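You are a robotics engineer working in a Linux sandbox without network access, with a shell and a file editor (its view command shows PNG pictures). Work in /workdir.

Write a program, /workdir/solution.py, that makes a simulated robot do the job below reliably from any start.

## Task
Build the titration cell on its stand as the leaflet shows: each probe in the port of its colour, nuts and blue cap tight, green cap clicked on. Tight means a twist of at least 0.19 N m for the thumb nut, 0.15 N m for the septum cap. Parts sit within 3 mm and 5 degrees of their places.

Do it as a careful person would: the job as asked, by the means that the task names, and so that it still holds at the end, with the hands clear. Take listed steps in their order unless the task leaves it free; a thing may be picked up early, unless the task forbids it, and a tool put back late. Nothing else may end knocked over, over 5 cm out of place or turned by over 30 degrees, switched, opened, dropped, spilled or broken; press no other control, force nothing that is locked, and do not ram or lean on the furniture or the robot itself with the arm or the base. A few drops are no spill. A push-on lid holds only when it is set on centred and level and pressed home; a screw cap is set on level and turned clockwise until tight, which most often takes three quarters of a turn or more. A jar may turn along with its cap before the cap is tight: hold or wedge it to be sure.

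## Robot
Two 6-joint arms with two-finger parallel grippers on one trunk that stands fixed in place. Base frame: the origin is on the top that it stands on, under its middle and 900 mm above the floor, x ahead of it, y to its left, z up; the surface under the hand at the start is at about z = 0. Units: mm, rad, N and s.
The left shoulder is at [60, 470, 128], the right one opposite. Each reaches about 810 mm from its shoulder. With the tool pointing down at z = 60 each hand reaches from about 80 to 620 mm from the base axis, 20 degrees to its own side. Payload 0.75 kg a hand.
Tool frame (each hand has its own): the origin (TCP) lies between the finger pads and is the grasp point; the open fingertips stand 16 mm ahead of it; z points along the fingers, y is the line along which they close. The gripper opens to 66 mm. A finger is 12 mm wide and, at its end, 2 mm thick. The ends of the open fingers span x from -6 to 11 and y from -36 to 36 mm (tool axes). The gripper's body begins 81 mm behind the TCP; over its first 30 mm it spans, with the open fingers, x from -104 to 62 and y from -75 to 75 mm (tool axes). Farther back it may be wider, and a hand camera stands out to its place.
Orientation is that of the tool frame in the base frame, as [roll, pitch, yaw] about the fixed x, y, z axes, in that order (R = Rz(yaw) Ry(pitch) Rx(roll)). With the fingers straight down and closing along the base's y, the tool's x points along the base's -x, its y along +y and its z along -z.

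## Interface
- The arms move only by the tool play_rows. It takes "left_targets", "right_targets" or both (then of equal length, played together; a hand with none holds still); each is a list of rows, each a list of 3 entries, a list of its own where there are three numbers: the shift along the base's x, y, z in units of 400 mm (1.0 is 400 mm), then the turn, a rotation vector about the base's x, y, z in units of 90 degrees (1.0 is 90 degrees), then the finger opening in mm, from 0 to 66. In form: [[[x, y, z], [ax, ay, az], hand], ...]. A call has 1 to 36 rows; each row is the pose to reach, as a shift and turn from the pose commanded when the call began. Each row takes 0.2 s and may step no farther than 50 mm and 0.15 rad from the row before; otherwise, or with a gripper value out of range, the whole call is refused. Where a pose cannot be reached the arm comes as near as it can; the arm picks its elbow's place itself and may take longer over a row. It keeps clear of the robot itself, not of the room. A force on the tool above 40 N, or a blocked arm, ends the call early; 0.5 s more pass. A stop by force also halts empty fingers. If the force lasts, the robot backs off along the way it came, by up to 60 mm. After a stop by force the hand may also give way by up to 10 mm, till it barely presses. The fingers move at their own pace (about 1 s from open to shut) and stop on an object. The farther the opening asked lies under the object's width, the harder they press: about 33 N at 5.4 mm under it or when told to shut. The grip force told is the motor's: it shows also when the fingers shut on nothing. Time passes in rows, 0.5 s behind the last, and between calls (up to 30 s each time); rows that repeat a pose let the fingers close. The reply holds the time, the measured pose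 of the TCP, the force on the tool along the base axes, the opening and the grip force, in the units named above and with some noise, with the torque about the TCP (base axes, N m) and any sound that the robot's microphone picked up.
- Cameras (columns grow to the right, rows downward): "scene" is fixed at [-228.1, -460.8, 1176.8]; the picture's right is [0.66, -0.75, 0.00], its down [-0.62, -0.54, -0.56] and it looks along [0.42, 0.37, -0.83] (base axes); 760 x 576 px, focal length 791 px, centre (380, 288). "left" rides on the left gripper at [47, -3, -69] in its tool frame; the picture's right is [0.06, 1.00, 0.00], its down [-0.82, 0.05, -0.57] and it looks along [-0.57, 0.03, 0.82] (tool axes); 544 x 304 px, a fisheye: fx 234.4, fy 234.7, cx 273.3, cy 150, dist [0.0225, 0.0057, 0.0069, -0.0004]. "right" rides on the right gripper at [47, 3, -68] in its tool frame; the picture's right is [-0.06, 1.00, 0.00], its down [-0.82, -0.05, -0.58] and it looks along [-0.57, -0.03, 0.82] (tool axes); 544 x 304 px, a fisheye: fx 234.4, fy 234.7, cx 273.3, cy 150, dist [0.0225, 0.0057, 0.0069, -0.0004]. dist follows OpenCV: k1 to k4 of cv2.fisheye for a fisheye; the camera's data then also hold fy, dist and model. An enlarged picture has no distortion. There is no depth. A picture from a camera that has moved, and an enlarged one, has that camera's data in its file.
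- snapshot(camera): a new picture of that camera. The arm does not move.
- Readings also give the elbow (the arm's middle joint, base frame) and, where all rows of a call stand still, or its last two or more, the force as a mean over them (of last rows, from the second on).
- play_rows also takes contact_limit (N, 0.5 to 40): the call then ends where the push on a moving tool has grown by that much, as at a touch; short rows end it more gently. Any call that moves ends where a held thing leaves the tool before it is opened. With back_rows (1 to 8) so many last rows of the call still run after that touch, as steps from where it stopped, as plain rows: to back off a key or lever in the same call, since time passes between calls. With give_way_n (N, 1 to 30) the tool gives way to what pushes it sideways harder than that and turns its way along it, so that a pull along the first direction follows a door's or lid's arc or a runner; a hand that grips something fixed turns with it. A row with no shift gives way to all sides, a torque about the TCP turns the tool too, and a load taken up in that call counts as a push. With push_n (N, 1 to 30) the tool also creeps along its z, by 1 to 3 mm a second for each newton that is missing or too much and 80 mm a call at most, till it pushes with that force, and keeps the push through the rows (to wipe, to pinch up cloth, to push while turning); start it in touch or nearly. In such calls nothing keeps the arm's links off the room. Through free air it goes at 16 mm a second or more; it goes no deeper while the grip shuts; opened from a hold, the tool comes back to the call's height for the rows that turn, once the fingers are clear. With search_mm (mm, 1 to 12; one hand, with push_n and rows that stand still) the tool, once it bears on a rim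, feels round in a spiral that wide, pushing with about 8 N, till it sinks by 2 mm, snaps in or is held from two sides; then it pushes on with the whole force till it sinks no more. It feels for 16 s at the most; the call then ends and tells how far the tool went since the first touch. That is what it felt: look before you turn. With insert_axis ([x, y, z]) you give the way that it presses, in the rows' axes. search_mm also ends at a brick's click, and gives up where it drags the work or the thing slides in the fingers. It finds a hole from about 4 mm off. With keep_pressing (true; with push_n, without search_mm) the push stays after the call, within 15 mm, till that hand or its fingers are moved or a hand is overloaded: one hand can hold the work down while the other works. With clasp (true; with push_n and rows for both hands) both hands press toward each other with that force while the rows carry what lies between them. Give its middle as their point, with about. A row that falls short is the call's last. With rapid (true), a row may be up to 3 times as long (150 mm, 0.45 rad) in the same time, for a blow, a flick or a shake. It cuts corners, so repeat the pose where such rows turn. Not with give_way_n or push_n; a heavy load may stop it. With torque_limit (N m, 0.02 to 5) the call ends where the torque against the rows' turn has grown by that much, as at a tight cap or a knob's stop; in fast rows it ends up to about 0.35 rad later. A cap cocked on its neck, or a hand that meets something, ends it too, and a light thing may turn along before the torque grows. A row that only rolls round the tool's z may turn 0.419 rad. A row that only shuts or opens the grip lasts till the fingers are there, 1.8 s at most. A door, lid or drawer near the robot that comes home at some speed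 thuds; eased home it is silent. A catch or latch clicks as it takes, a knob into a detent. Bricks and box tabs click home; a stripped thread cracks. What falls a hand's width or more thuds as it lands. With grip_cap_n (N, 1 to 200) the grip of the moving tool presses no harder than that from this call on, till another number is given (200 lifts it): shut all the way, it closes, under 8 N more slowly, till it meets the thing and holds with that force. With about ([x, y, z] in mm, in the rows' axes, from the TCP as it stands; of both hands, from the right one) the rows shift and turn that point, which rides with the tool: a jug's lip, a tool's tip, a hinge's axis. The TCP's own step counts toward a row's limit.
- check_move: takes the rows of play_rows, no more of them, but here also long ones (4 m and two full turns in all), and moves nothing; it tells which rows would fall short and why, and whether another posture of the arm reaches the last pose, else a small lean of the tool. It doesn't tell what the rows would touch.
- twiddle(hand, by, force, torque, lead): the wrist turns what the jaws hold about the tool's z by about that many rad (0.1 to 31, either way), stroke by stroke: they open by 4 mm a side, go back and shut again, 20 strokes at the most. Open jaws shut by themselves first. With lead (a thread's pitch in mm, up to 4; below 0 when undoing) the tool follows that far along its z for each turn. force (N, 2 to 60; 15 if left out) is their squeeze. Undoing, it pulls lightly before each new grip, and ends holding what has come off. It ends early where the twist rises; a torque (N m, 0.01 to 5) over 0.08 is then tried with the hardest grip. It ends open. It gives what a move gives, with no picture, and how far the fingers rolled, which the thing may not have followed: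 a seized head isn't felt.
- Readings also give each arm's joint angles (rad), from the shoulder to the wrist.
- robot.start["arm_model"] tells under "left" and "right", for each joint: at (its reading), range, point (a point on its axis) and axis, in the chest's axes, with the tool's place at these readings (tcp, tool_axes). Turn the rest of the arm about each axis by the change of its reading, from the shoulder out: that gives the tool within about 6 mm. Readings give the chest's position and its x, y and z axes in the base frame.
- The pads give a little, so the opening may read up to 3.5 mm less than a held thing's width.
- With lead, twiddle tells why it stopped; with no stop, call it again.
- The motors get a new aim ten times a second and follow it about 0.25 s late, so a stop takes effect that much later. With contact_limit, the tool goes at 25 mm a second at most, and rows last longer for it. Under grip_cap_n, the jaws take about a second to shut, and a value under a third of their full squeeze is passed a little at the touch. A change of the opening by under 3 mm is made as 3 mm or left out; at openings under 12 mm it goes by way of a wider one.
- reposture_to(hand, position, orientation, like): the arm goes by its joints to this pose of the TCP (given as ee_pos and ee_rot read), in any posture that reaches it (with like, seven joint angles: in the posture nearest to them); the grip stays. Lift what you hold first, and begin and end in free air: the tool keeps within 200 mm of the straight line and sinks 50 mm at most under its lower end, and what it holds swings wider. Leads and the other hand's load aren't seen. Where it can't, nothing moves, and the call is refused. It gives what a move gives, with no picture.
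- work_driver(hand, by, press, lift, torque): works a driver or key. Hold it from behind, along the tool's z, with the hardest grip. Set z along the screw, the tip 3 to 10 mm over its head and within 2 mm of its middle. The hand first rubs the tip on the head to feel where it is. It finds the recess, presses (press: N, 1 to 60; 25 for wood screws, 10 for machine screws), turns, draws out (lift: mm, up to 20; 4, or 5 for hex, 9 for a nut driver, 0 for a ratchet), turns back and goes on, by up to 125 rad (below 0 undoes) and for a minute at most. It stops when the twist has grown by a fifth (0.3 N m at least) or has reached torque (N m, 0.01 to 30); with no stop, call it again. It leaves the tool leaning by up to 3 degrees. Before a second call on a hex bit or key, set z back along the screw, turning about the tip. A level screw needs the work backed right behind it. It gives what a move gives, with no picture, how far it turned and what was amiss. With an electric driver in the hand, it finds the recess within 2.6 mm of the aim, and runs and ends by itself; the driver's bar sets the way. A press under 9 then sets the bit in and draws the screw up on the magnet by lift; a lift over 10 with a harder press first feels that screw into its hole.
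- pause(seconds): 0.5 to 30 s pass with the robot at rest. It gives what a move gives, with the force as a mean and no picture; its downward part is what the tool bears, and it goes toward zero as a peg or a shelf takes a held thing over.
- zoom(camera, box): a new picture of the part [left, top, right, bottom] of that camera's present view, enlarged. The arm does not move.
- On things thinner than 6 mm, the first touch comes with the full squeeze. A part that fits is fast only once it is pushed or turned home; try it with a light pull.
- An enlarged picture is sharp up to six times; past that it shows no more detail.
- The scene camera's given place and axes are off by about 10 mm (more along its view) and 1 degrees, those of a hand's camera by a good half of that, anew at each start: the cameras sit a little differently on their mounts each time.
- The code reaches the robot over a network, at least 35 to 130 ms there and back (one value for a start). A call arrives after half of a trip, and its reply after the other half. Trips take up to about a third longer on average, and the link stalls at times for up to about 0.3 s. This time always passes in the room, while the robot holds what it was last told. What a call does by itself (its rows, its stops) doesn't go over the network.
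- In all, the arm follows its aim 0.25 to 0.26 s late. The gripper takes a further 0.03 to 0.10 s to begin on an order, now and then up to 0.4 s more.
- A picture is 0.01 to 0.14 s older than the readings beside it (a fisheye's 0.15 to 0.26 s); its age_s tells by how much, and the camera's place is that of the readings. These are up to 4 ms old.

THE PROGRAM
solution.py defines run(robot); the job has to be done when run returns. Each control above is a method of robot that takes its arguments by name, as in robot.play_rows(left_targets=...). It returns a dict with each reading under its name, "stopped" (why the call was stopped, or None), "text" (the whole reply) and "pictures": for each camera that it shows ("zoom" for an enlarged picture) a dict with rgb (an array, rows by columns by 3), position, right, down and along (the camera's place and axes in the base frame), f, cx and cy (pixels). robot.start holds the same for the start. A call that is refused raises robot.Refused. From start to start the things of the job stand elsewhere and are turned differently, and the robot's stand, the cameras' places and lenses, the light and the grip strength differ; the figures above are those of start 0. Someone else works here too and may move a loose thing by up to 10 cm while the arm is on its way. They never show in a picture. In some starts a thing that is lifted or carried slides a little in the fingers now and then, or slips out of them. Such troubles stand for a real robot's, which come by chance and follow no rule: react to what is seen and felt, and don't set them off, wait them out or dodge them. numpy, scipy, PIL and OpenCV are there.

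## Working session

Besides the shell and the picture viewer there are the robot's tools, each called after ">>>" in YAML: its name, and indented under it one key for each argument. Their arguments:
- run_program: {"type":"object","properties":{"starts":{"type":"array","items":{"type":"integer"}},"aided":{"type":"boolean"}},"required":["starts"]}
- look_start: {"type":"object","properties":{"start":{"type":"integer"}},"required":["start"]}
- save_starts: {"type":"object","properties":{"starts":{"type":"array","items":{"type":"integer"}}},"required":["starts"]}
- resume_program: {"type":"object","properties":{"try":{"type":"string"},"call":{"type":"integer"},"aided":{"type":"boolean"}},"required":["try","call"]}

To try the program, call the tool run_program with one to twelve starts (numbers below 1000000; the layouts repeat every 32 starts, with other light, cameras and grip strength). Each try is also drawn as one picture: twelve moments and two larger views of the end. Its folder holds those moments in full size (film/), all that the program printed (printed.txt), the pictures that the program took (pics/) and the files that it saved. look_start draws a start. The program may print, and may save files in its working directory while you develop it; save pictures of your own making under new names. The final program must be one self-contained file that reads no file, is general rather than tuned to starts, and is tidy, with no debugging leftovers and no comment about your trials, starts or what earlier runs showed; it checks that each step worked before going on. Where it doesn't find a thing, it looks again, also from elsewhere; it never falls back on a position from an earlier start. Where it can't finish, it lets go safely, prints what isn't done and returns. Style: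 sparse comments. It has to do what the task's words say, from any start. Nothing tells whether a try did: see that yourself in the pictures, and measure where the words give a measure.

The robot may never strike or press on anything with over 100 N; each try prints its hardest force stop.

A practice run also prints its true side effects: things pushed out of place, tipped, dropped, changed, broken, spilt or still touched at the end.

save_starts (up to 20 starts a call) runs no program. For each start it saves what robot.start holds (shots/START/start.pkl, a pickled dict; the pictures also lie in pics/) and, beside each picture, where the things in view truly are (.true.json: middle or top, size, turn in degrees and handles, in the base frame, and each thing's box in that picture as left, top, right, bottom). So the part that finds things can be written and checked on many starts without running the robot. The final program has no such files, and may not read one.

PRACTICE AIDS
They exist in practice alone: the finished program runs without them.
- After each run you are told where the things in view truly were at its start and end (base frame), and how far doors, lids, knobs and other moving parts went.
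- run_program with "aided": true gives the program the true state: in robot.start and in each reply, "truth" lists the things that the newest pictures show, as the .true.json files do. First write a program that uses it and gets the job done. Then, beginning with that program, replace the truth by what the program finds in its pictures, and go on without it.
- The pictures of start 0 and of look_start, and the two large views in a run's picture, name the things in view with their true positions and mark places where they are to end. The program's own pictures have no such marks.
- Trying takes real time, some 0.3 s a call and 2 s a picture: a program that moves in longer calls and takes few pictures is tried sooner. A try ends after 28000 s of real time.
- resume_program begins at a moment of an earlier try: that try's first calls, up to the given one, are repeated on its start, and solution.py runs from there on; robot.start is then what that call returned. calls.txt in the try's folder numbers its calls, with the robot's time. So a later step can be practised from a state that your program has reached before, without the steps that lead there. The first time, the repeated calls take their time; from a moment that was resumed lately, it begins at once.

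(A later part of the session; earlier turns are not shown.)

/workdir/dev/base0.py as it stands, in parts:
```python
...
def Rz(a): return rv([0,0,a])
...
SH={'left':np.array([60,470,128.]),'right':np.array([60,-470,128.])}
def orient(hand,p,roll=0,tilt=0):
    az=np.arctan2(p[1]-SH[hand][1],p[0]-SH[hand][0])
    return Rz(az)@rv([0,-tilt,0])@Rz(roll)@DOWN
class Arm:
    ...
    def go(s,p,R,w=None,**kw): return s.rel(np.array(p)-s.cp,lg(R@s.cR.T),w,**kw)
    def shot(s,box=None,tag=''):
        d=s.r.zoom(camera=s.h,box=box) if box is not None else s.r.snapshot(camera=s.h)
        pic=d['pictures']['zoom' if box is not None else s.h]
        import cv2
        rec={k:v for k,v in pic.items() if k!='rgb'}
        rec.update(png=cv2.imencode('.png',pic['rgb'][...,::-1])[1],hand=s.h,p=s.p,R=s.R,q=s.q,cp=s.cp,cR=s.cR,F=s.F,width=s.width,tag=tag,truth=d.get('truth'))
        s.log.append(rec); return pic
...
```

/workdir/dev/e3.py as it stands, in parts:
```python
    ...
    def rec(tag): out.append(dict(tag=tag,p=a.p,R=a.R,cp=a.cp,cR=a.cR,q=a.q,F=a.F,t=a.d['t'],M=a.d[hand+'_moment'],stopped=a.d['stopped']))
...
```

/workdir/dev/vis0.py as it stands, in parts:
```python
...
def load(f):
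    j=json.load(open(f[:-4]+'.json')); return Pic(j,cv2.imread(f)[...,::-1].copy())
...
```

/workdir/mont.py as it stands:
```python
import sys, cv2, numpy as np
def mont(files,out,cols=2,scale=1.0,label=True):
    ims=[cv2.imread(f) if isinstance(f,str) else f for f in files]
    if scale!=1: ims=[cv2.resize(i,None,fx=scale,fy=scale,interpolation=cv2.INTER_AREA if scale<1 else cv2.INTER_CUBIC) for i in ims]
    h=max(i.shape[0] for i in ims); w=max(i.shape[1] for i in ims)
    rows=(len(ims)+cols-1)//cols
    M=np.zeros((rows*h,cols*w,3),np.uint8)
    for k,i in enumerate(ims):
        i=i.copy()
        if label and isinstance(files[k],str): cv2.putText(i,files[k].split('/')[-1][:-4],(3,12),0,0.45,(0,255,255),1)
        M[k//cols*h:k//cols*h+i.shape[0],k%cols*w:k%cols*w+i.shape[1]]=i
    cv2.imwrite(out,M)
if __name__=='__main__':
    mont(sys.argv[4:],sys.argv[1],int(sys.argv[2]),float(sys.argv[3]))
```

View /workdir/tmp/b.png

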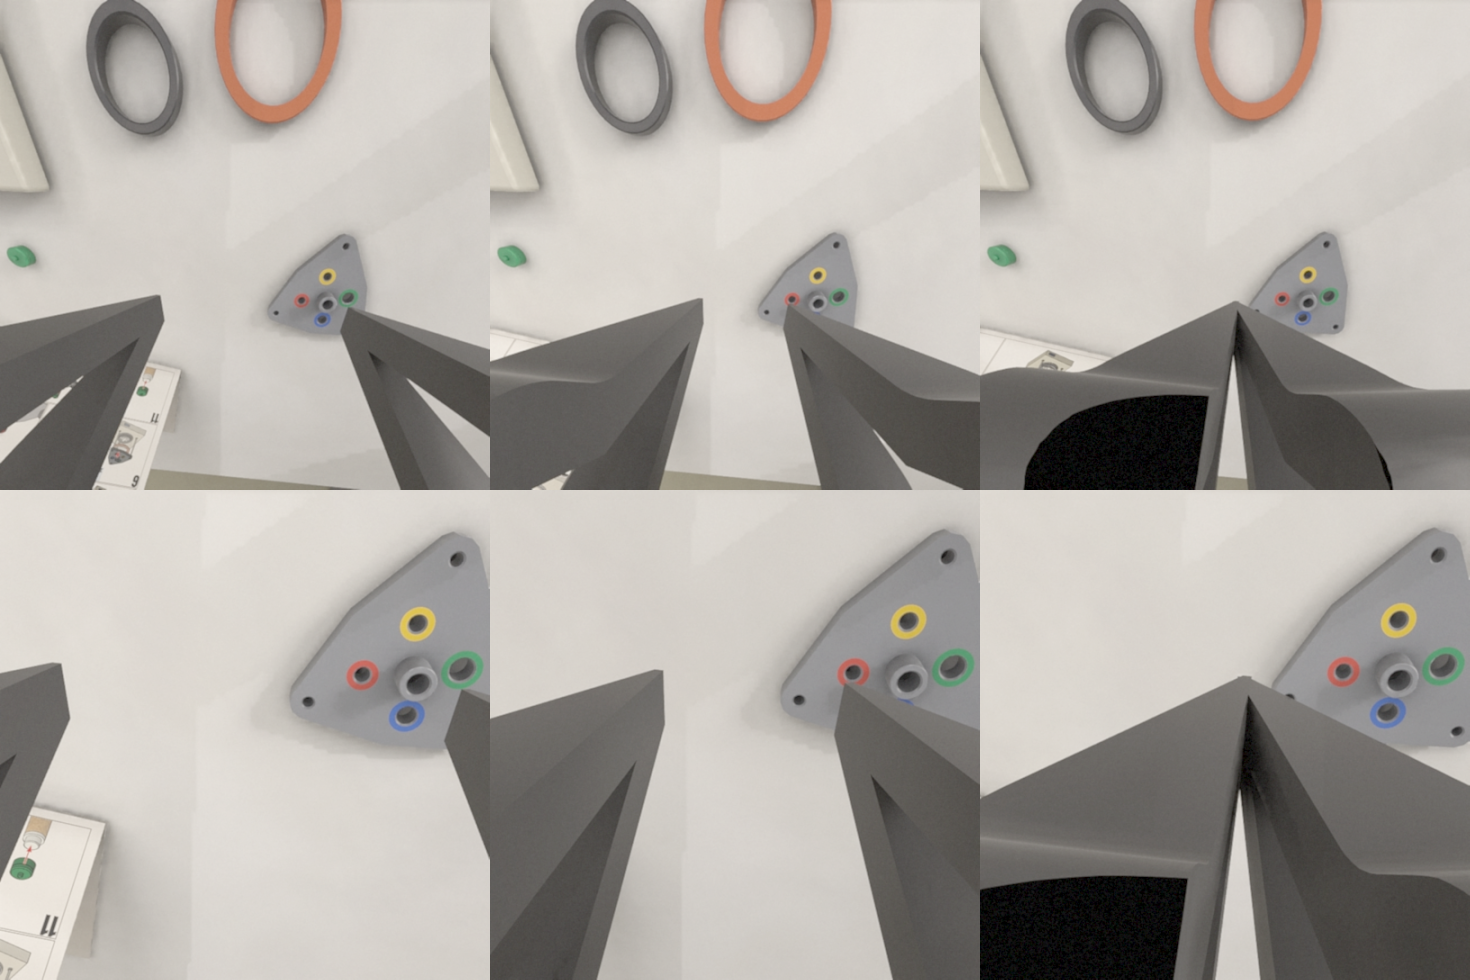

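View /workdir/tmp/c.png

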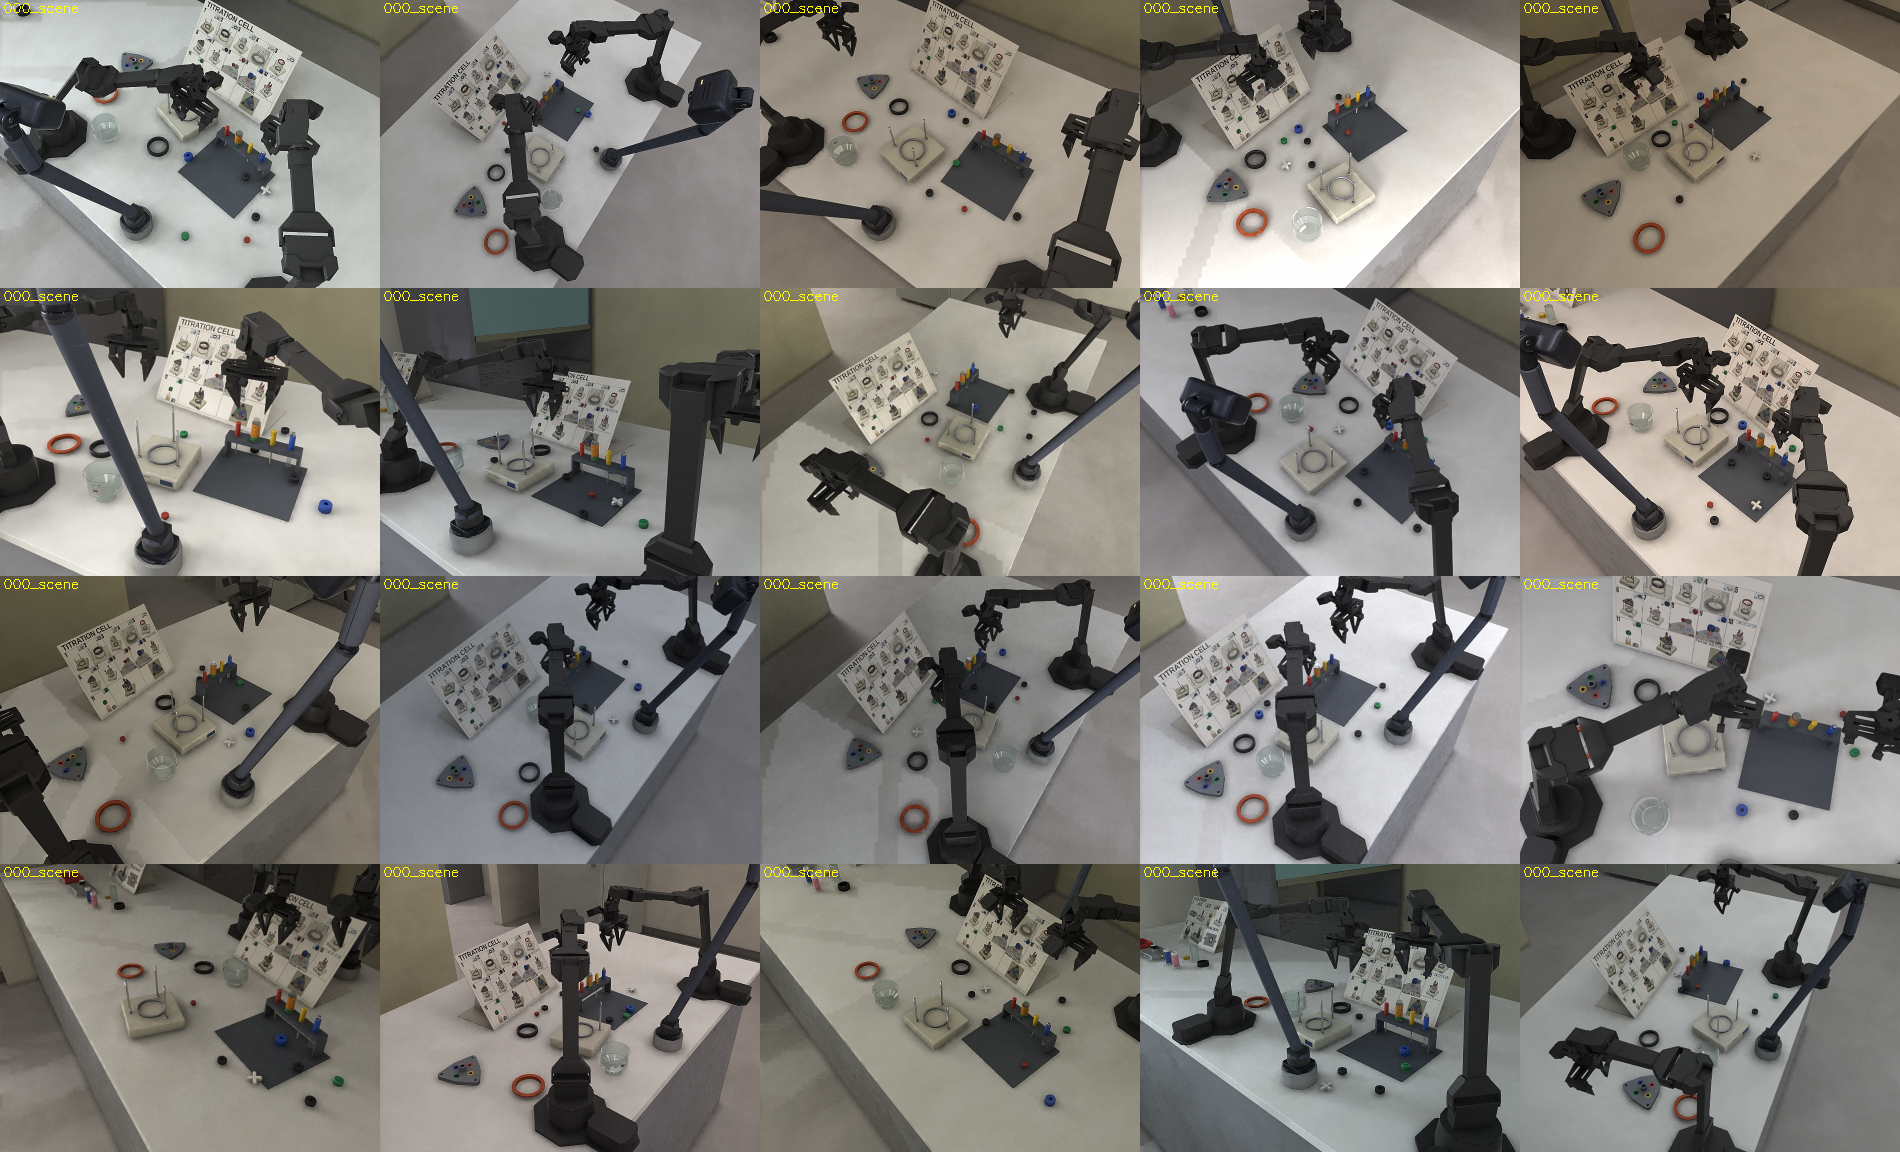

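```bash
mkdir -p /workdir/src; cd /workdir/src; cat > 00_geom.py <<'E'
"""Builds the titration cell. Units: mm, rad, N. A twist is (rotation, shift)."""
from itertools import product

import cv2
import numpy as np
from scipy.spatial import ConvexHull
from scipy.spatial.transform import Rotation

cv2.setNumThreads(1)
DEG = np.pi / 180
EX, EY, EZ = np.eye(3)
norm = np.linalg.norm


class Trouble(Exception):
    """A step did not work."""


# ---------------------------------------------------------------- geometry

def unit(v):
    return v / np.maximum(norm(v, axis=-1, keepdims=True), 1e-12)


def dot(a, b):
    return (a * b).sum(-1)


def wrap(angle):
    return (angle + np.pi) % (2 * np.pi) - np.pi


def polar(radius, angle, z=0.0):
    return np.array([radius * np.cos(angle), radius * np.sin(angle), z])


def pose(shift=(0, 0, 0), turn=None):
    T = np.eye(4)
    T[:3, 3] = shift
    if turn is not None:
        T[:3, :3] = cv2.Rodrigues(np.asarray(turn, float))[0]
    return T


def rot(turn):
    return pose(turn=turn)


def exp(twist):
    return pose(twist[3:], twist[:3])


def log(T):
    return np.r_[Rotation.from_matrix(T[:3, :3]).as_rotvec(), T[:3, 3]]


def inv(T):
    out = np.eye(4)
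    out[:3, :3] = T[:3, :3].T
    out[:3, 3] = -T[:3, 3] @ T[:3, :3]
    return out


def carry(T, points):
    return np.asarray(points) @ T[:3, :3].T + T[:3, 3]


def adjoint(T):
    x, y, z = T[:3, 3]
    out = np.zeros((6, 6))
    out[:3, :3] = out[3:, 3:] = T[:3, :3]
    out[3:, :3] = np.array([[0, -z, y], [z, 0, -x], [-y, x, 0]]) @ T[:3, :3]
    return out


def angle_between(a, b):
    return np.arccos(np.clip(unit(a) @ unit(b), -1, 1))


def swing(a, b):
    """The shortest turn that takes direction a to direction b."""
    return unit(np.cross(a, b)) * angle_between(a, b)


def yaw_of(T):
    return np.arctan2(T[1, 0], T[0, 0])


def thin(count, most):
    return np.linspace(0, count - 1, min(count, most)).round().astype(int)


E
cat > 10_shapes.py <<'E'
# ---------------------------------------------------------------- shapes

def tint(r, g, b, enough):
    """Colour step from outside to inside of an edge, scaled so that 1 is a clear edge."""
    return np.array([r, g, b]) / enough


RED, ORANGE = tint(1, -.5, -.5, .09), tint(1, -.2, -.8, .09)
YELLOW, GREEN = tint(.55, .45, -1, .09), tint(-.8, 1, -.2, .06)
BLUE, BEIGE = tint(-.7, -.3, 1, .07), tint(.55, .45, -1, .016)
BLACK, GREY = tint(-1, -1, -1, .27), tint(-1, -1, -1, .15)
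STEEL, SLATE = tint(-1, -.9, -.5, .1), tint(-1, -.8, .6, .06)
WHITE, GLASS = tint(1, 1, 1, .07), tint(-1, .4, -.4, .022)


def circle(radius, z, at=(0, 0), n=48):
    a = np.arange(n) * 2 * np.pi / n
    return np.c_[at[0] + radius * np.cos(a), at[1] + radius * np.sin(a), np.full(n, float(z))]


def rim(radius, z, colour, at=(0, 0), inward=False, face=None):
    """Edge samples of a circle: a painted one, or with face the lip of a bore."""
    n = int(np.clip(radius * 2.5, 16, 64))
    out = circle(1, 0, n=n) * (-1 if inward else 1)
    up = np.tile(EZ, (n, 1))
    faces = (up, -up) if face is None else (up * face, out)
    return np.stack([circle(radius, z, at, n), np.cross(EZ, out), out, *faces,
                     np.tile(colour, (n, 1))], 1)


class Solid:
    """A convex body, perhaps with a bore. Each edge sample holds its point, direction,
    outward direction, the normals of its two faces and its colour step."""

    def __init__(self, corners, colour=None, rough=None, bore=0, at=(0, 0), clear=False):
        self.corners = np.array(corners if rough is None else rough, float)
        self.colour, self.bore, self.at, self.clear = colour, bore, np.array(at), clear
        self.hull = ConvexHull(self.corners)
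        self.planes = np.unique(self.hull.equations.round(5), axis=0)
        self.low, self.high = self.corners.min(0), self.corners.max(0)
        self.middle = (self.low + self.high) / 2
        self.radius = norm(self.corners - self.middle, axis=1).max()
        self.edges = np.zeros((0, 6, 3))
        if colour is not None:
            self.edges = self.sample_edges(ConvexHull(corners))

    def sample_edges(self, hull):
        face = np.repeat(np.arange(len(hull.simplices)), 3)
        side = np.tile(np.arange(3), len(hull.simplices))
        other = hull.neighbors[face, side]
        n1, n2 = hull.equations[face, :3], hull.equations[other, :3]
        a, b = (hull.points[hull.simplices[face, (side + k) % 3]] for k in (1, 2))
        rows = np.flatnonzero((face < other) & (dot(n1, n2) < 1 - 1e-6))
        count = np.ceil(norm(b - a, axis=1)[rows] / np.clip(self.radius / 10, 1.5, 12))
        share = np.concatenate([(np.arange(c) + .5) / c for c in count])[:, None]
        i = np.repeat(rows, count.astype(int))
        edges = np.stack([a[i] + share * (b - a)[i], unit(b - a)[i], unit(n1 + n2)[i],
                          n1[i], n2[i], np.tile(self.colour, (len(i), 1))], 1)
        lips = [rim(self.bore, z, self.colour, self.at, True, face)
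                for z, face in ((self.low[2], -1), (self.high[2], 1)) if self.bore]
        return np.concatenate([edges, *lips])

    def hides(self, points, eye, grow, behind=False):
        """Which lines from the points to the eye pass through the body."""
        ray = eye - points
        depth = points @ self.planes[:, :3].T + self.planes[:, 3] - grow
        rate = ray @ self.planes[:, :3].T
        t = -depth / np.where(abs(rate) < 1e-9, 1e-9, rate)
        enter = np.maximum(np.where(rate < 0, t, -9).max(1), np.where(behind, -9, 0))
        leave = np.minimum(np.where(rate >= 0, t, 9).min(1), 1)
        hit = enter < leave
        if self.bore:
            ends = [norm(points[:, :2] + ray[:, :2] * t[:, None] - self.at, axis=1)
                    for t in (enter, leave)]
            hit &= np.maximum(*ends) > self.bore - grow
        return hit

    def surface(self):
        step = np.clip(self.radius / 14, 4, 14)
        out = []
        for a, b, c in self.corners[self.hull.simplices]:
            n = int(max(norm(a - b), norm(b - c), norm(c - a)) / step * 1.5) + 1
            i, j = np.nonzero(np.add.outer(np.arange(n + 1), np.arange(n + 1)) <= n)
            out.append(a + np.outer(i / n, b - a) + np.outer(j / n, c - a))
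        out = np.vstack([self.corners, *out])
        if self.bore:
            out = out[norm(out[:, :2] - self.at, axis=1) > self.bore]
        return out[np.unique((out / step).round(), axis=0, return_index=True)[1]]


def lathe(profile, colour=None, bore=0, at=(0, 0), clear=False):
    fine, rough = (np.vstack([circle(r, z, at, n) for r, z in profile])
                   for n in (48, 24 if profile[0][0] > 20 else 12))
    return Solid(fine, colour, rough, bore, at, clear)


def drum(radius, z0, z1, bevel, colour=None, **more):
    return lathe([(radius - bevel, z0), (radius, z0 + bevel), (radius, z1 - bevel),
                  (radius - bevel, z1)], colour, **more)


def block(xs, ys, zs, colour=None, bevel=0.0, place=np.eye(4)):
    corners = np.array(list(product(xs, ys, zs)), float)
    inward = np.sign(corners.mean(0) - corners) * bevel
    return Solid(carry(place, np.vstack([corners + inward * (1 - e) for e in np.eye(3)])), colour)


class Shape:
    """Solids and painted edges. turn is the angle after which it looks alike (0: round)."""

    def __init__(self, solids, marks=(), turn=0.0, trim=None):
        self.solids, self.turn = solids, turn
        self.edges = np.concatenate([s.edges for s in solids] + list(marks))
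        if trim:
            self.edges = self.edges[trim(self.edges[:, 0])]
        self.corners = np.vstack([s.corners for s in solids])
        self.points = np.vstack([s.surface() for s in solids])
        self.middle = (self.corners.min(0) + self.corners.max(0)) / 2
        self.radius = norm(self.corners - self.middle, axis=1).max()
        self.height = self.corners[:, 2].max()

    def outline(self, eye, most):
        """Visible edge points, the normals of their planes of sight, their colour steps."""
        point, along, out, n1, n2, colour = self.edges.transpose(1, 0, 2)
        sight = unit(eye - point)
        keep = np.flatnonzero((dot(n1, sight) * dot(n2, sight) < 0) & (abs(dot(along, sight)) < .92))
        keep = keep[thin(len(keep), 2 * most)]
        for solid in self.solids:
            alike = solid.colour is not None and (colour[keep] == solid.colour).all(1)
            if not solid.clear:
                keep = keep[~solid.hides(point[keep], eye, -.35, alike)]
        keep = keep[thin(len(keep), most)]
        normal = unit(np.cross(along[keep], sight[keep]))
        return point[keep], normal * np.sign(dot(normal, out[keep]))[:, None], colour[keep]


E
cat > 15_parts.py <<'E'
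# ---------------------------------------------------------------- the parts

DECK, ROD_TOP = 34.0, 153.0
RODS = [polar(66, a * DEG)[:2] for a in (90, 210, 330)]
PORTS = {name: polar(30, a * DEG)[:2] for name, a in
         (("electrode", 45), ("drying tube", 135), ("dosing tip", 225), ("drain tube", 315))}


def stand_shape():
    solids = [block((-80, 80), (-85, 85), (0, DECK), BEIGE, 2.0),
              lathe([(46.5, DECK), (46.5, DECK + 5), (45.5, DECK + 6)], SLATE, 39.5)]
    solids += [lathe([(3, DECK), (3, ROD_TOP - 1), (2, ROD_TOP)], STEEL, at=at) for at in RODS]
    return Shape(solids, turn=2 * np.pi)


def head_shape():
    plan = np.array([carry(rot(a * DEG * EZ), [x, y, 0])[:2] for a in (0, 120, 240)
                     for x, y in ((5, 76.5), (-5, 76.5), (0, -54))])
    plate = Solid([(x, y, z) for x, y in plan for z in (0, 16)], GREY)
    marks = [rim(3.5, 16, GREY, at) for at in RODS] + [rim(6, 32, GREY)]
    for at, colour, inner, outer in zip(PORTS.values(), (BLUE, GREEN, YELLOW, RED),
                                        (6, 8, 5, 5), (9, 11, 9, 9)):
        marks += [rim(outer, 16, colour, at), rim(inner, 16, colour, at, inward=True)]
    return Shape([plate, drum(10, 15, 32, .8)], marks, 2 * np.pi)


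def cross_shape():
    return Shape([block((-19, 19), (-5, 5), (0, 12), WHITE, 1.5),
                  block((-5, 5), (-19, 19), (0, 12), WHITE, 1.5)], turn=np.pi / 2)


def tube_probe(colour):
    return Shape([drum(7, 66, 110, 1.2, colour), drum(2, 0, 66, .5)])


def finger_shape(side):
    corners = [(-6, 0, 16), (6, 0, 16), (-6, 2, 16), (6, 2, 16),
               (-26, 5, -48), (24, 5, -48), (-26, 29, -48), (24, 29, -48)]
    return Shape([Solid(np.array(corners) * (1, side, 1), BLACK)], trim=lambda p: p[:, 2] > -25)


SHAPES = {
    "stand": stand_shape(),
    "head": head_shape(),
    "centring ring": Shape([drum(39, 0, 16, 1, BLACK, bore=31)]),
    "glass": Shape([lathe([(30, 20), (47, 40), (47, 82)], GLASS, clear=True, bore=44),
                    lathe([(30, 0), (30, 20)], GLASS, clear=True)]),
    "seal ring": Shape([drum(50, 8, 12, .4, ORANGE, bore=40), drum(43, 0, 8, .4, ORANGE, bore=40)]),
    "cross": cross_shape(),
    "nut": Shape([drum(12.7, 5, 17, .8, BLACK), drum(7, 0, 5, .3)], [rim(3, 17, BLACK)]),
    "septum": Shape([drum(10, 7, 14, .6, RED), drum(6, 0, 7, .6, RED)]),
    "blue cap": Shape([drum(15.2, 0, 21, .8, BLUE)], [rim(5, 21, BLACK)]),
    "green cap": Shape([drum(12.5, 0, 15, 1, GREEN), drum(3, 15, 19, .8)]),
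    "drain tube": tube_probe(RED),
    "dosing tip": tube_probe(YELLOW),
    "electrode": Shape([drum(8, 66, 106, 1, BLUE), drum(4.5, 106, 118, .8), drum(5, 0, 66, .5, clear=True)]),
    "drying tube": Shape([drum(12, 13, 22, .3, GREEN), drum(11.5, 22, 62, .3, ORANGE),
                          drum(9, 62, 80, .5, clear=True), drum(6, 0, 13, .5, clear=True)]),
}


E
cat > 20_vision.py <<'E'
# ---------------------------------------------------------------- pictures

def balance_of(rgb):
    """Gains that turn the table, the most common bright surface, grey."""
    pixels = cv2.blur(rgb, (5, 5))[::4, ::4].reshape(-1, 3).astype(float) + 1
    level = pixels.mean(1)
    pixels = pixels[(level > np.percentile(level, 55)) & (pixels.max(1) < 252)]
    return 1 / np.median(pixels / pixels.mean(1, keepdims=True), axis=0)


class Picture:
    def __init__(self, data, balance):
        axes = np.array([data["right"], data["down"], data["along"]]).T
        self.stated = pose(data["position"], Rotation.from_matrix(axes).as_rotvec())
        self.f = data["f"]
        self.centre = np.array([data["cx"], data["cy"]]) - .5
        self.size = np.array(data["rgb"].shape[1::-1])
        image = data["rgb"].astype(np.float32) * balance.astype(np.float32)
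        self.levels = [cv2.GaussianBlur(image, (0, 0), .6)]
        for _ in range(4):
            self.levels.append(cv2.pyrDown(self.levels[-1]))

    def pixel(self, points):
        return points[..., :2] / np.maximum(points[..., 2:], 1) * self.f + self.centre

    def inside(self, uv, border=3):
        return ((uv > border) & (uv < self.size - border)).all(-1)

    def sample(self, uv, level=0):
        grid = (uv.reshape(len(uv), -1, 2) / 2 ** level).astype(np.float32)
        out = cv2.remap(self.levels[level], grid, None, cv2.INTER_LINEAR,
                        borderMode=cv2.BORDER_REPLICATE)
        return out.reshape(*uv.shape[:-1], 3)

    def project(self, T, points, normals):
        """Pixels, outward picture normals and pixels per mm of edge points."""
        points, normals = carry(T, points), (normals @ T[:3, :3].T)[:, :2]
        length = np.maximum(norm(normals, axis=1), 1e-6)
        return self.pixel(points), normals / length[:, None], self.f / np.maximum(points[:, 2], 1) / length

    def support(self, uv, normals, colours, gap):
        """How clearly (-1 to 1) each edge shows at each of its places uv[edge, place]."""
        level = int(np.clip(np.log2(gap), 0, 4))
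        inner, outer = (self.sample(uv + normals[:, None] * k * gap, level) for k in (-1, 1))
        step = ((inner - outer) @ colours[:, :, None])[..., 0]
        return np.clip(step / ((inner + outer) @ np.full(3, 1 / 3, np.float32) + 20) / 2, -1, 1)

    def find_edges(self, uv, normals, colours, reach):
        """Offsets along the normals to the best edges, and their strengths."""
        offsets = np.arange(-reach - 2, reach + 2.1, .5)
        line = uv[:, None] + normals[:, None] * offsets[:, None]
        along = normals[:, None, ::-1] * (1, -1)
        profile = sum(self.sample(line + along * k) for k in (-1.2, 0, 1.2)) / 3
        step = ((profile[:, :-4] - profile[:, 4:]) @ colours[:, :, None])[..., 0]
        step /= 2 * profile.mean((1, 2))[:, None] + 20
        left, middle, right = step[:, :-2], step[:, 1:-1], step[:, 2:]
        offsets = offsets[3:-3]
        strength = np.where((middle >= left) & (middle > right), middle, 0).clip(0)
        best = np.arange(len(uv)), (np.sqrt(strength) * np.exp(-.7 * (offsets / reach) ** 2)).argmax(1)
        bend = np.minimum(left - 2 * middle + right, -1e-9)[best]
        return offsets[best[1]] + np.clip(.25 * (left - right)[best] / bend, -.5, .5), strength[best]


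def in_view(picture, T, points, blockers):
    """Which points of a thing at T (camera frame) show in the picture."""
    points = carry(T, points)
    seen = picture.inside(picture.pixel(points)) & (points[:, 2] > 15)
    for solids, place, grow in blockers:
        back = inv(place)
        local = carry(back, points)
        for solid in solids:
            middle = carry(place, solid.middle)
            share = np.clip(points @ middle / dot(points, points), 0, 1)
            near = seen & (norm(points * share[:, None] - middle, axis=1) < solid.radius + grow)
            if near.any() and not solid.clear:
                seen[near] = ~solid.hides(local[near], back[:3, 3], grow)
    return seen


class Match:
    """Fit of a shape to a picture, from a guess T (camera frame) with covariance spread."""

    def __init__(self, picture, shape, T, spread, blockers):
        self.picture, self.shape, self.guess, self.blockers = picture, shape, T, blockers
        self.spread = spread + np.diag([1e-10] * 3 + [1e-6] * 3)
        self.prior = np.linalg.inv(self.spread)
        self.twist, self.info = np.zeros(6), np.zeros((6, 6))
        self.score = self.shown = self.count = self.surprise = 0
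        if not self.gather():
            return
        reach = self.shift()
        for k in range(6):
            if k in (0, 3) and not self.gather():
                return
            self.refine(max(1.5, reach * .62 ** k))
        self.surprise = self.twist @ self.prior @ self.twist

    @property
    def T(self):
        return self.guess @ exp(self.twist)

    def gather(self):
        edges = self.shape.outline(inv(self.T)[:3, 3], 200)
        seen = in_view(self.picture, self.T, edges[0], self.blockers)
        self.points, self.normals, self.colours = (e[seen] for e in edges)
        self.count, self.shown = seen.sum(), seen.sum() / max(len(seen), 1)
        return self.count >= 12

    def lay_out(self):
        uv, normals, scale = self.picture.project(self.T, self.points, self.normals)
        return uv, normals, scale, np.c_[np.cross(self.points, self.normals), self.normals] * scale[:, None]

    def shift(self):
        """Slides the outline over the picture; returns how far its edges may still be off."""
        uv, normals, _, J = self.lay_out()
        slide = np.linalg.solve(normals.T @ normals + np.eye(2) * .01, normals.T @ J)
        rest = J - normals @ slide
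        reach = np.clip(2.5 * np.sqrt(dot(rest @ self.spread, rest).mean()), 2.5, 9)
        cover = slide @ self.spread @ slide.T + np.eye(2) * .5
        span = np.minimum(3.5 * np.sqrt(np.diag(cover)), 110)
        if span.max() < 5:
            return max(reach, span.max())
        gap = np.clip(span.max() / 14, 1.3, min(4, np.ptp(uv, axis=0).max() / 7 + 1.3))
        steps = [np.arange(-(s // gap), s // gap + 1) * gap for s in span]
        grid = np.stack(np.meshgrid(*steps), -1).reshape(-1, 2)
        i = thin(len(uv), 70)
        score = self.picture.support(uv[i, None] + grid, normals[i], self.colours[i], gap).mean(0)
        weight = np.linalg.inv(cover)
        best = grid[(score - .008 * dot(grid @ weight, grid)).argmax()]
        self.twist = self.spread @ slide.T @ weight @ best
        return max(reach, 1.5 * gap)

    def refine(self, reach):
        uv, normals, scale, J = self.lay_out()
        offset, strength = self.picture.find_edges(uv, normals, self.colours, reach)
        noise = np.hypot(max(.25, reach / 6), .1 * scale)
        trust = np.clip(strength, 0, 1) * (strength > .3) / noise ** 2 * min(1, 24 / len(uv))
        # A seventh unknown takes up that edges show a little outside or inside their places.
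        J = np.c_[J, np.hypot(.2, .08 * scale)]
        prior = np.eye(7)
        prior[:6, :6] = self.prior
        step = np.zeros(7)
        for k in range(5):
            miss = offset - J @ step
            weight = trust / (1 + (miss / np.maximum(2 * noise, reach / (k + 1))) ** 2) ** 2
            H = J.T @ (J * weight[:, None])
            step = np.linalg.solve(H + prior, J.T @ (weight * offset) - prior[:, :6] @ self.twist)
        self.twist = self.twist + step[:6]
        self.info = H[:6, :6] - np.outer(H[6, :6], H[6, :6]) / (H[6, 6] + 1)
        self.miss = (offset - J @ step) / scale
        self.fits = np.clip(strength / .7, 0, 1) * (abs(offset - J @ step) < np.maximum(.8, .4 * scale))
        self.score = self.fits.mean()


E
cat > ../dev/lib.py <<'E'
import glob,pickle,sys,json,time,os
sys.path.insert(0,'/workdir')
from mont import mont
for _f in sorted(glob.glob('/workdir/src/[0-8]*.py')): exec(compile(open(_f).read(),_f,'exec'))
np.set_printoptions(suppress=True, precision=2, linewidth=170)
NAMES={'cell stirrer stand':'stand','centring ring':'centring ring','glass titration cell':'glass','stirring cross':'cross','seal ring':'seal ring','cell head':'head','rubber septum':'septum','drying tube':'drying tube','platinum electrode':'electrode','dosing tip':'dosing tip','drain tube':'drain tube','thumb nut':'nut','septum cap':'blue cap','vent cap':'green cap','probe holder':'rack'}
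def true_pose(t):
    T=pose([*t['centre'][:2],t['centre'][2]-t['size'][2]/2 if t['tilt'] else t['foot_top_z'][0]],EZ*t['yaw']*DEG)
    if t['name']=='cell head': T=T@pose([0,-11.5,0])
    return T
def dec(rec):
    d=dict(rec); d['rgb']=cv2.imdecode(rec['png'],1)[...,::-1].copy(); return d
def overlay(rgb,ms,k=1,crop=None,size=360):
    img=np.ascontiguousarray(rgb[...,::-1]); o=np.zeros(2)
    if crop is not None:
        uv=crop.picture.project(crop.T,crop.points,crop.normals)[0]; c=(uv.min(0)+uv.max(0))/2; h=np.ptp(uv,axis=0).max()*.62+4
        k=size/2/h; o=c-h
        img=cv2.warpAffine(img,np.array([[k,0,-k*o[0]],[0,k,-k*o[1]]]),(size,size),flags=cv2.INTER_CUBIC)
    elif k!=1: img=cv2.warpAffine(img,np.array([[k,0,0],[0,k,0.]]),(int(img.shape[1]*k),int(img.shape[0]*k)),flags=cv2.INTER_CUBIC)
    for m in ms:
        if m.count<12 or not hasattr(m,'fits') or len(m.fits)!=len(m.points): continue
        uv=m.picture.project(m.T,m.points,m.normals)[0]
        for u,f in zip((uv-o)*k,m.fits):
            if (abs(u)<5000).all(): cv2.circle(img,tuple(int(x) for x in np.round(u*16)),12,(0,255,0) if f>.5 else (255,0,255),-1,cv2.LINE_AA,4)
    return img
E
cat > ../dev/t1.py <<'E'
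from lib import *
want=sys.argv[1:]
ims=[]
for s in (5,6,14,18):
    D=pickle.load(open(f'../runs/006_start{s}/log.pkl','rb'))
    bal=balance_of(cv2.imread(f'../runs/006_start{s}/pics/000_scene.png')[...,::-1])
    for r in D['scene']:
        if 'truth' not in r: continue
        n=NAMES[r['tag']]
        if n not in want: continue
        d=dec(r); p=Picture(d,bal); Tw=true_pose(r['truth']); T=inv(p.stated)@Tw
        A=adjoint(inv(T)); S=A@np.diag(np.r_[[.012]*3,8,8,12]**2)@A.T+np.diag(np.r_[[.003+r['truth']['tilt']*DEG]*2,.01,1,1,1]**2)
        t=time.time(); m=Match(p,SHAPES[n],T,S,[]); dt=time.time()-t
        if m.count<12: continue
        print(s,n,'%.2f sur %.1f n %d t %.3f'%(m.score,m.surprise,m.count,dt),'miss %.2f'%np.median(m.miss),'depth ratio %.3f'%(norm(m.T[:3,3])/norm(T[:3,3])))
        ims.append(overlay(d['rgb'],[m],crop=m,size=450))
mont(ims,'../tmp/a.png',4)
E
cd ../dev; time python3 t1.py stand head glass
```

```text
5 stand 0.57 sur 1.8 n 193 t 0.050 miss -0.12 depth ratio 0.999
5 glass 0.48 sur 2.2 n 200 t 0.027 miss -0.08 depth ratio 1.008
5 head 0.24 sur 1.9 n 200 t 0.024 miss -0.14 depth ratio 0.995
6 stand 0.46 sur 10.8 n 188 t 0.024 miss -0.05 depth ratio 1.010
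6 glass 0.27 sur 2.2 n 200 t 0.017 miss -0.09 depth ratio 0.999
6 head 0.20 sur 3.8 n 156 t 0.024 miss -0.42 depth ratio 0.998
14 stand 0.35 sur 2.4 n 193 t 0.025 miss -0.12 depth ratio 0.996
14 glass 0.36 sur 2.7 n 192 t 0.019 miss -0.09 depth ratio 1.004
14 head 0.31 sur 2.0 n 200 t 0.030 miss -0.29 depth ratio 0.992
18 stand 0.40 sur 3.3 n 195 t 0.039 miss -0.09 depth ratio 1.011
18 glass 0.51 sur 3.3 n 200 t 0.023 miss -0.06 depth ratio 1.002
18 head 0.38 sur 2.9 n 193 t 0.022 miss -0.16 depth ratio 0.996
real	0m2.119s
user	0m1.709s
sys	0m0.329s
```

View /workdir/tmp/a.png

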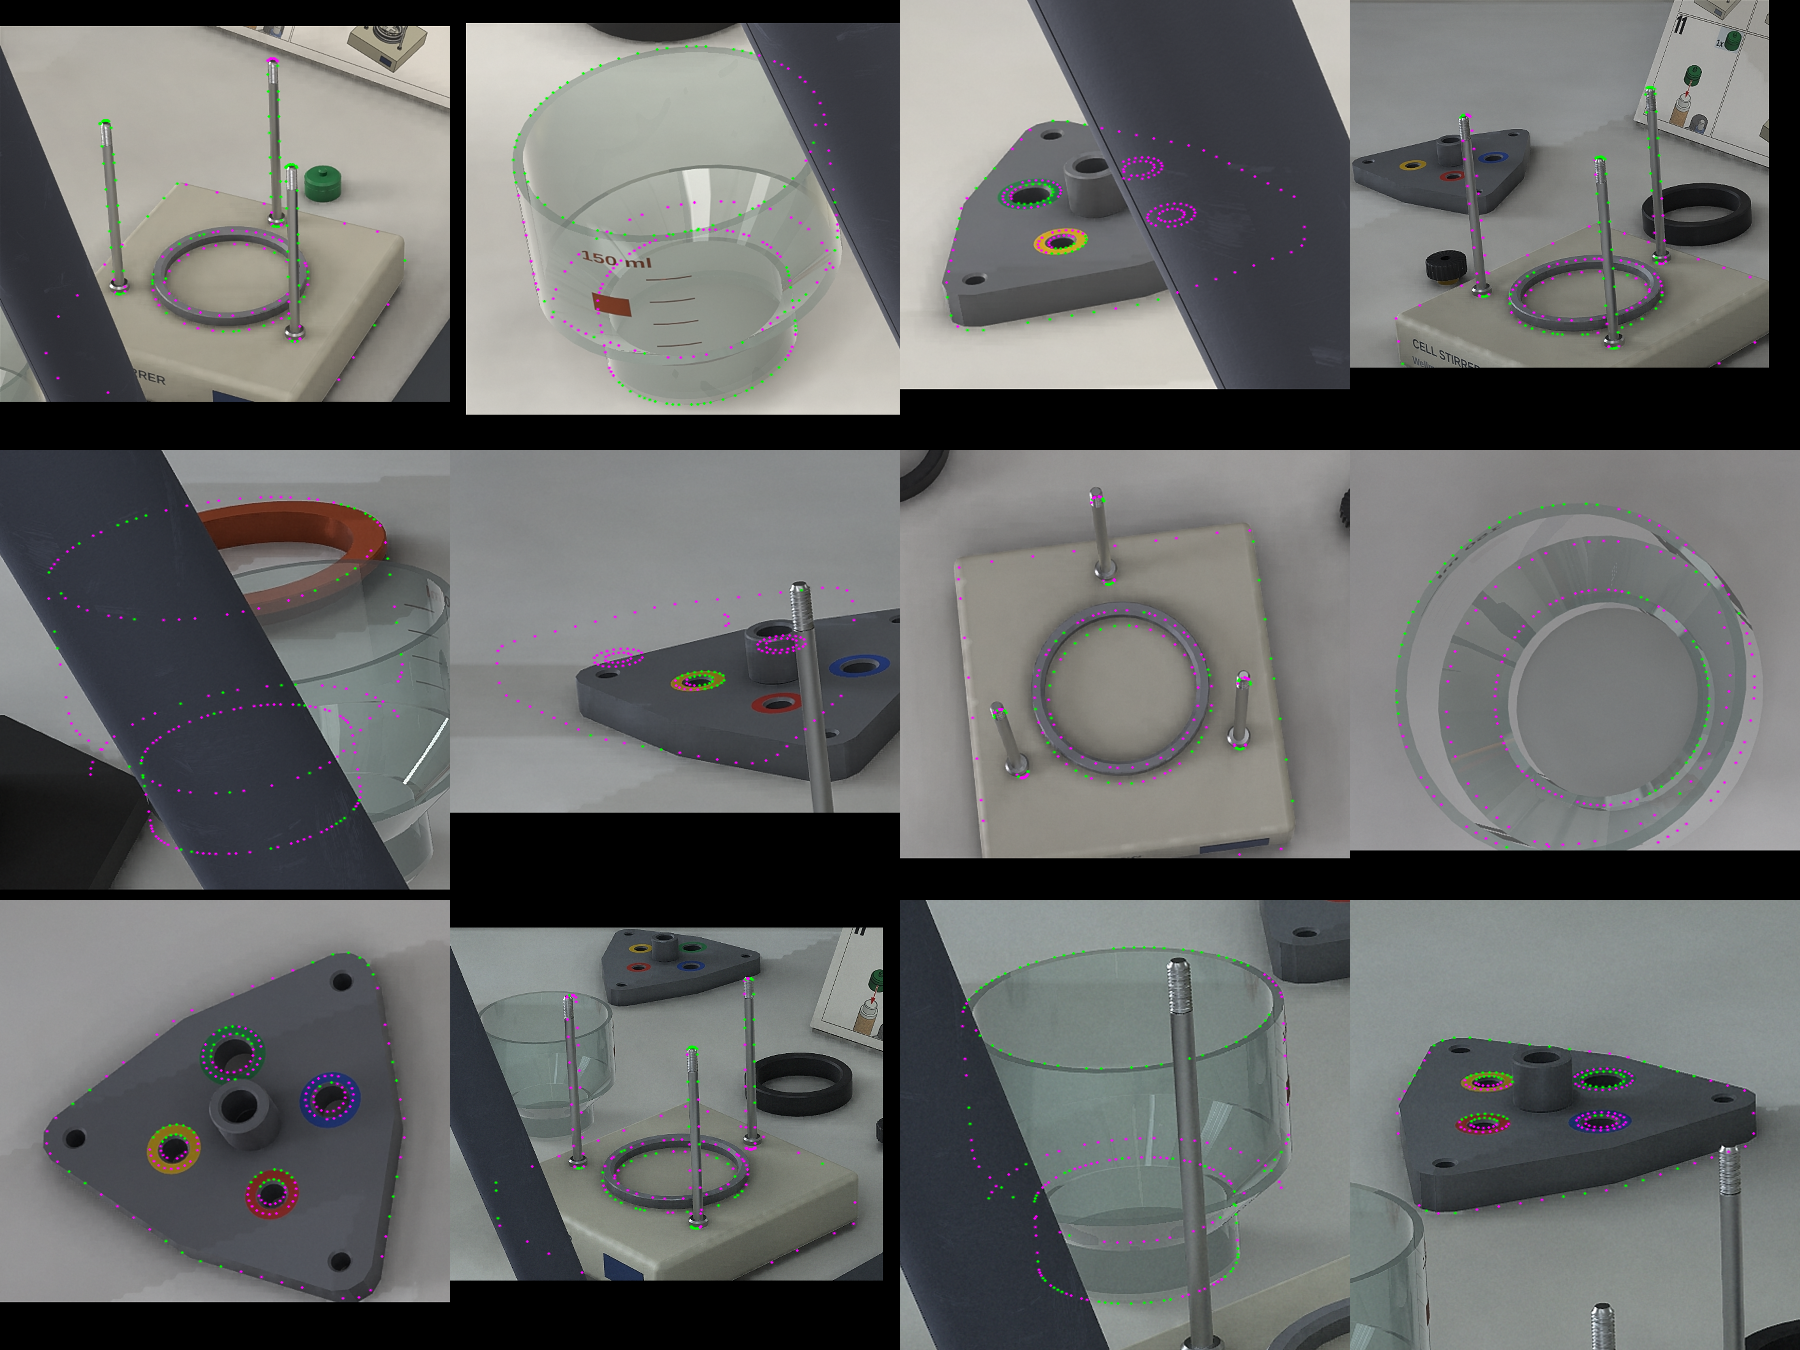

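```bash
cd /workdir/dev; cat > e4.py <<'E'
import cv2
def run(robot):
    L=Arm(robot,'left');R=Arm(robot,'right'); sc=robot.start['pictures']['scene']; log=[]
    Rc=np.array([sc['right'],sc['down'],sc['along']])
    def keep(pic,**kw):
        rec={k:v for k,v in pic.items() if k!='rgb'}; rec.update(png=cv2.imencode('.png',pic['rgb'][...,::-1])[1],**kw); log.append(rec)
    def zoom(P,size,tag,**kw):
        c=Rc@(np.array(P)-sc['position']); u=c[:2]/c[2]*sc['f']+[sc['cx'],sc['cy']]; h=max(48,size/2/c[2]*sc['f'])
        box=[float(x) for x in (max(0,u[0]-h),max(0,u[1]-h),min(760,u[0]+h),min(576,u[1]+h))]
        try: keep(robot.zoom(camera='scene',box=box)['pictures']['zoom'],tag=tag,**kw)
        except robot.Refused as e: pass
    def at(a,r,az,z,tilt=0,roll=0):
        sg=1 if a.h=='left' else -1
        p=SH[a.h]+Rz(np.radians(az*sg))@[r,0,z-128]; a.go(p,orient(a.h,p,np.radians(roll),np.radians(tilt)),hold=1)
    for a in (L,R):
        p=a.cp.copy(); p[2]=315; a.go(p,a.cR); at(a,280,-20,315); at(a,260,60,315)
    keep(robot.snapshot(camera='scene')['pictures']['scene'],tag='full',q={a.h:a.q for a in (L,R)})
    for x in (0,380):
        for y in (0,288): keep(robot.zoom(camera='scene',box=[x,y,x+380,y+288])['pictures']['zoom'],tag='tile')
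    for t in robot.start['truth']:
        zoom(t['centre'],max(t['size'])*1.3,t['name'],truth=t)
    for a in (L,R):
        for v in [(280,10,315,0,40),(450,-5,340,30,0),(320,-35,315,0,-70),(450,-40,340,30,0),(450,-72,340,25,0),(300,-70,315,0,70)]:
            at(a,*v); a.shot([100,0,444,150],'survey')
        at(a,280,-20,315); at(a,260,60,315)
    pickle.dump(dict(scene=log,left=L.log,right=R.log,start={k:v for k,v in robot.start.items() if k!='pictures'},first={k:v for k,v in robot.start['pictures'].items()}),open('log.pkl','wb'))
E
cat base0.py e4.py > ../solution.py
```

```text
(no output)
```

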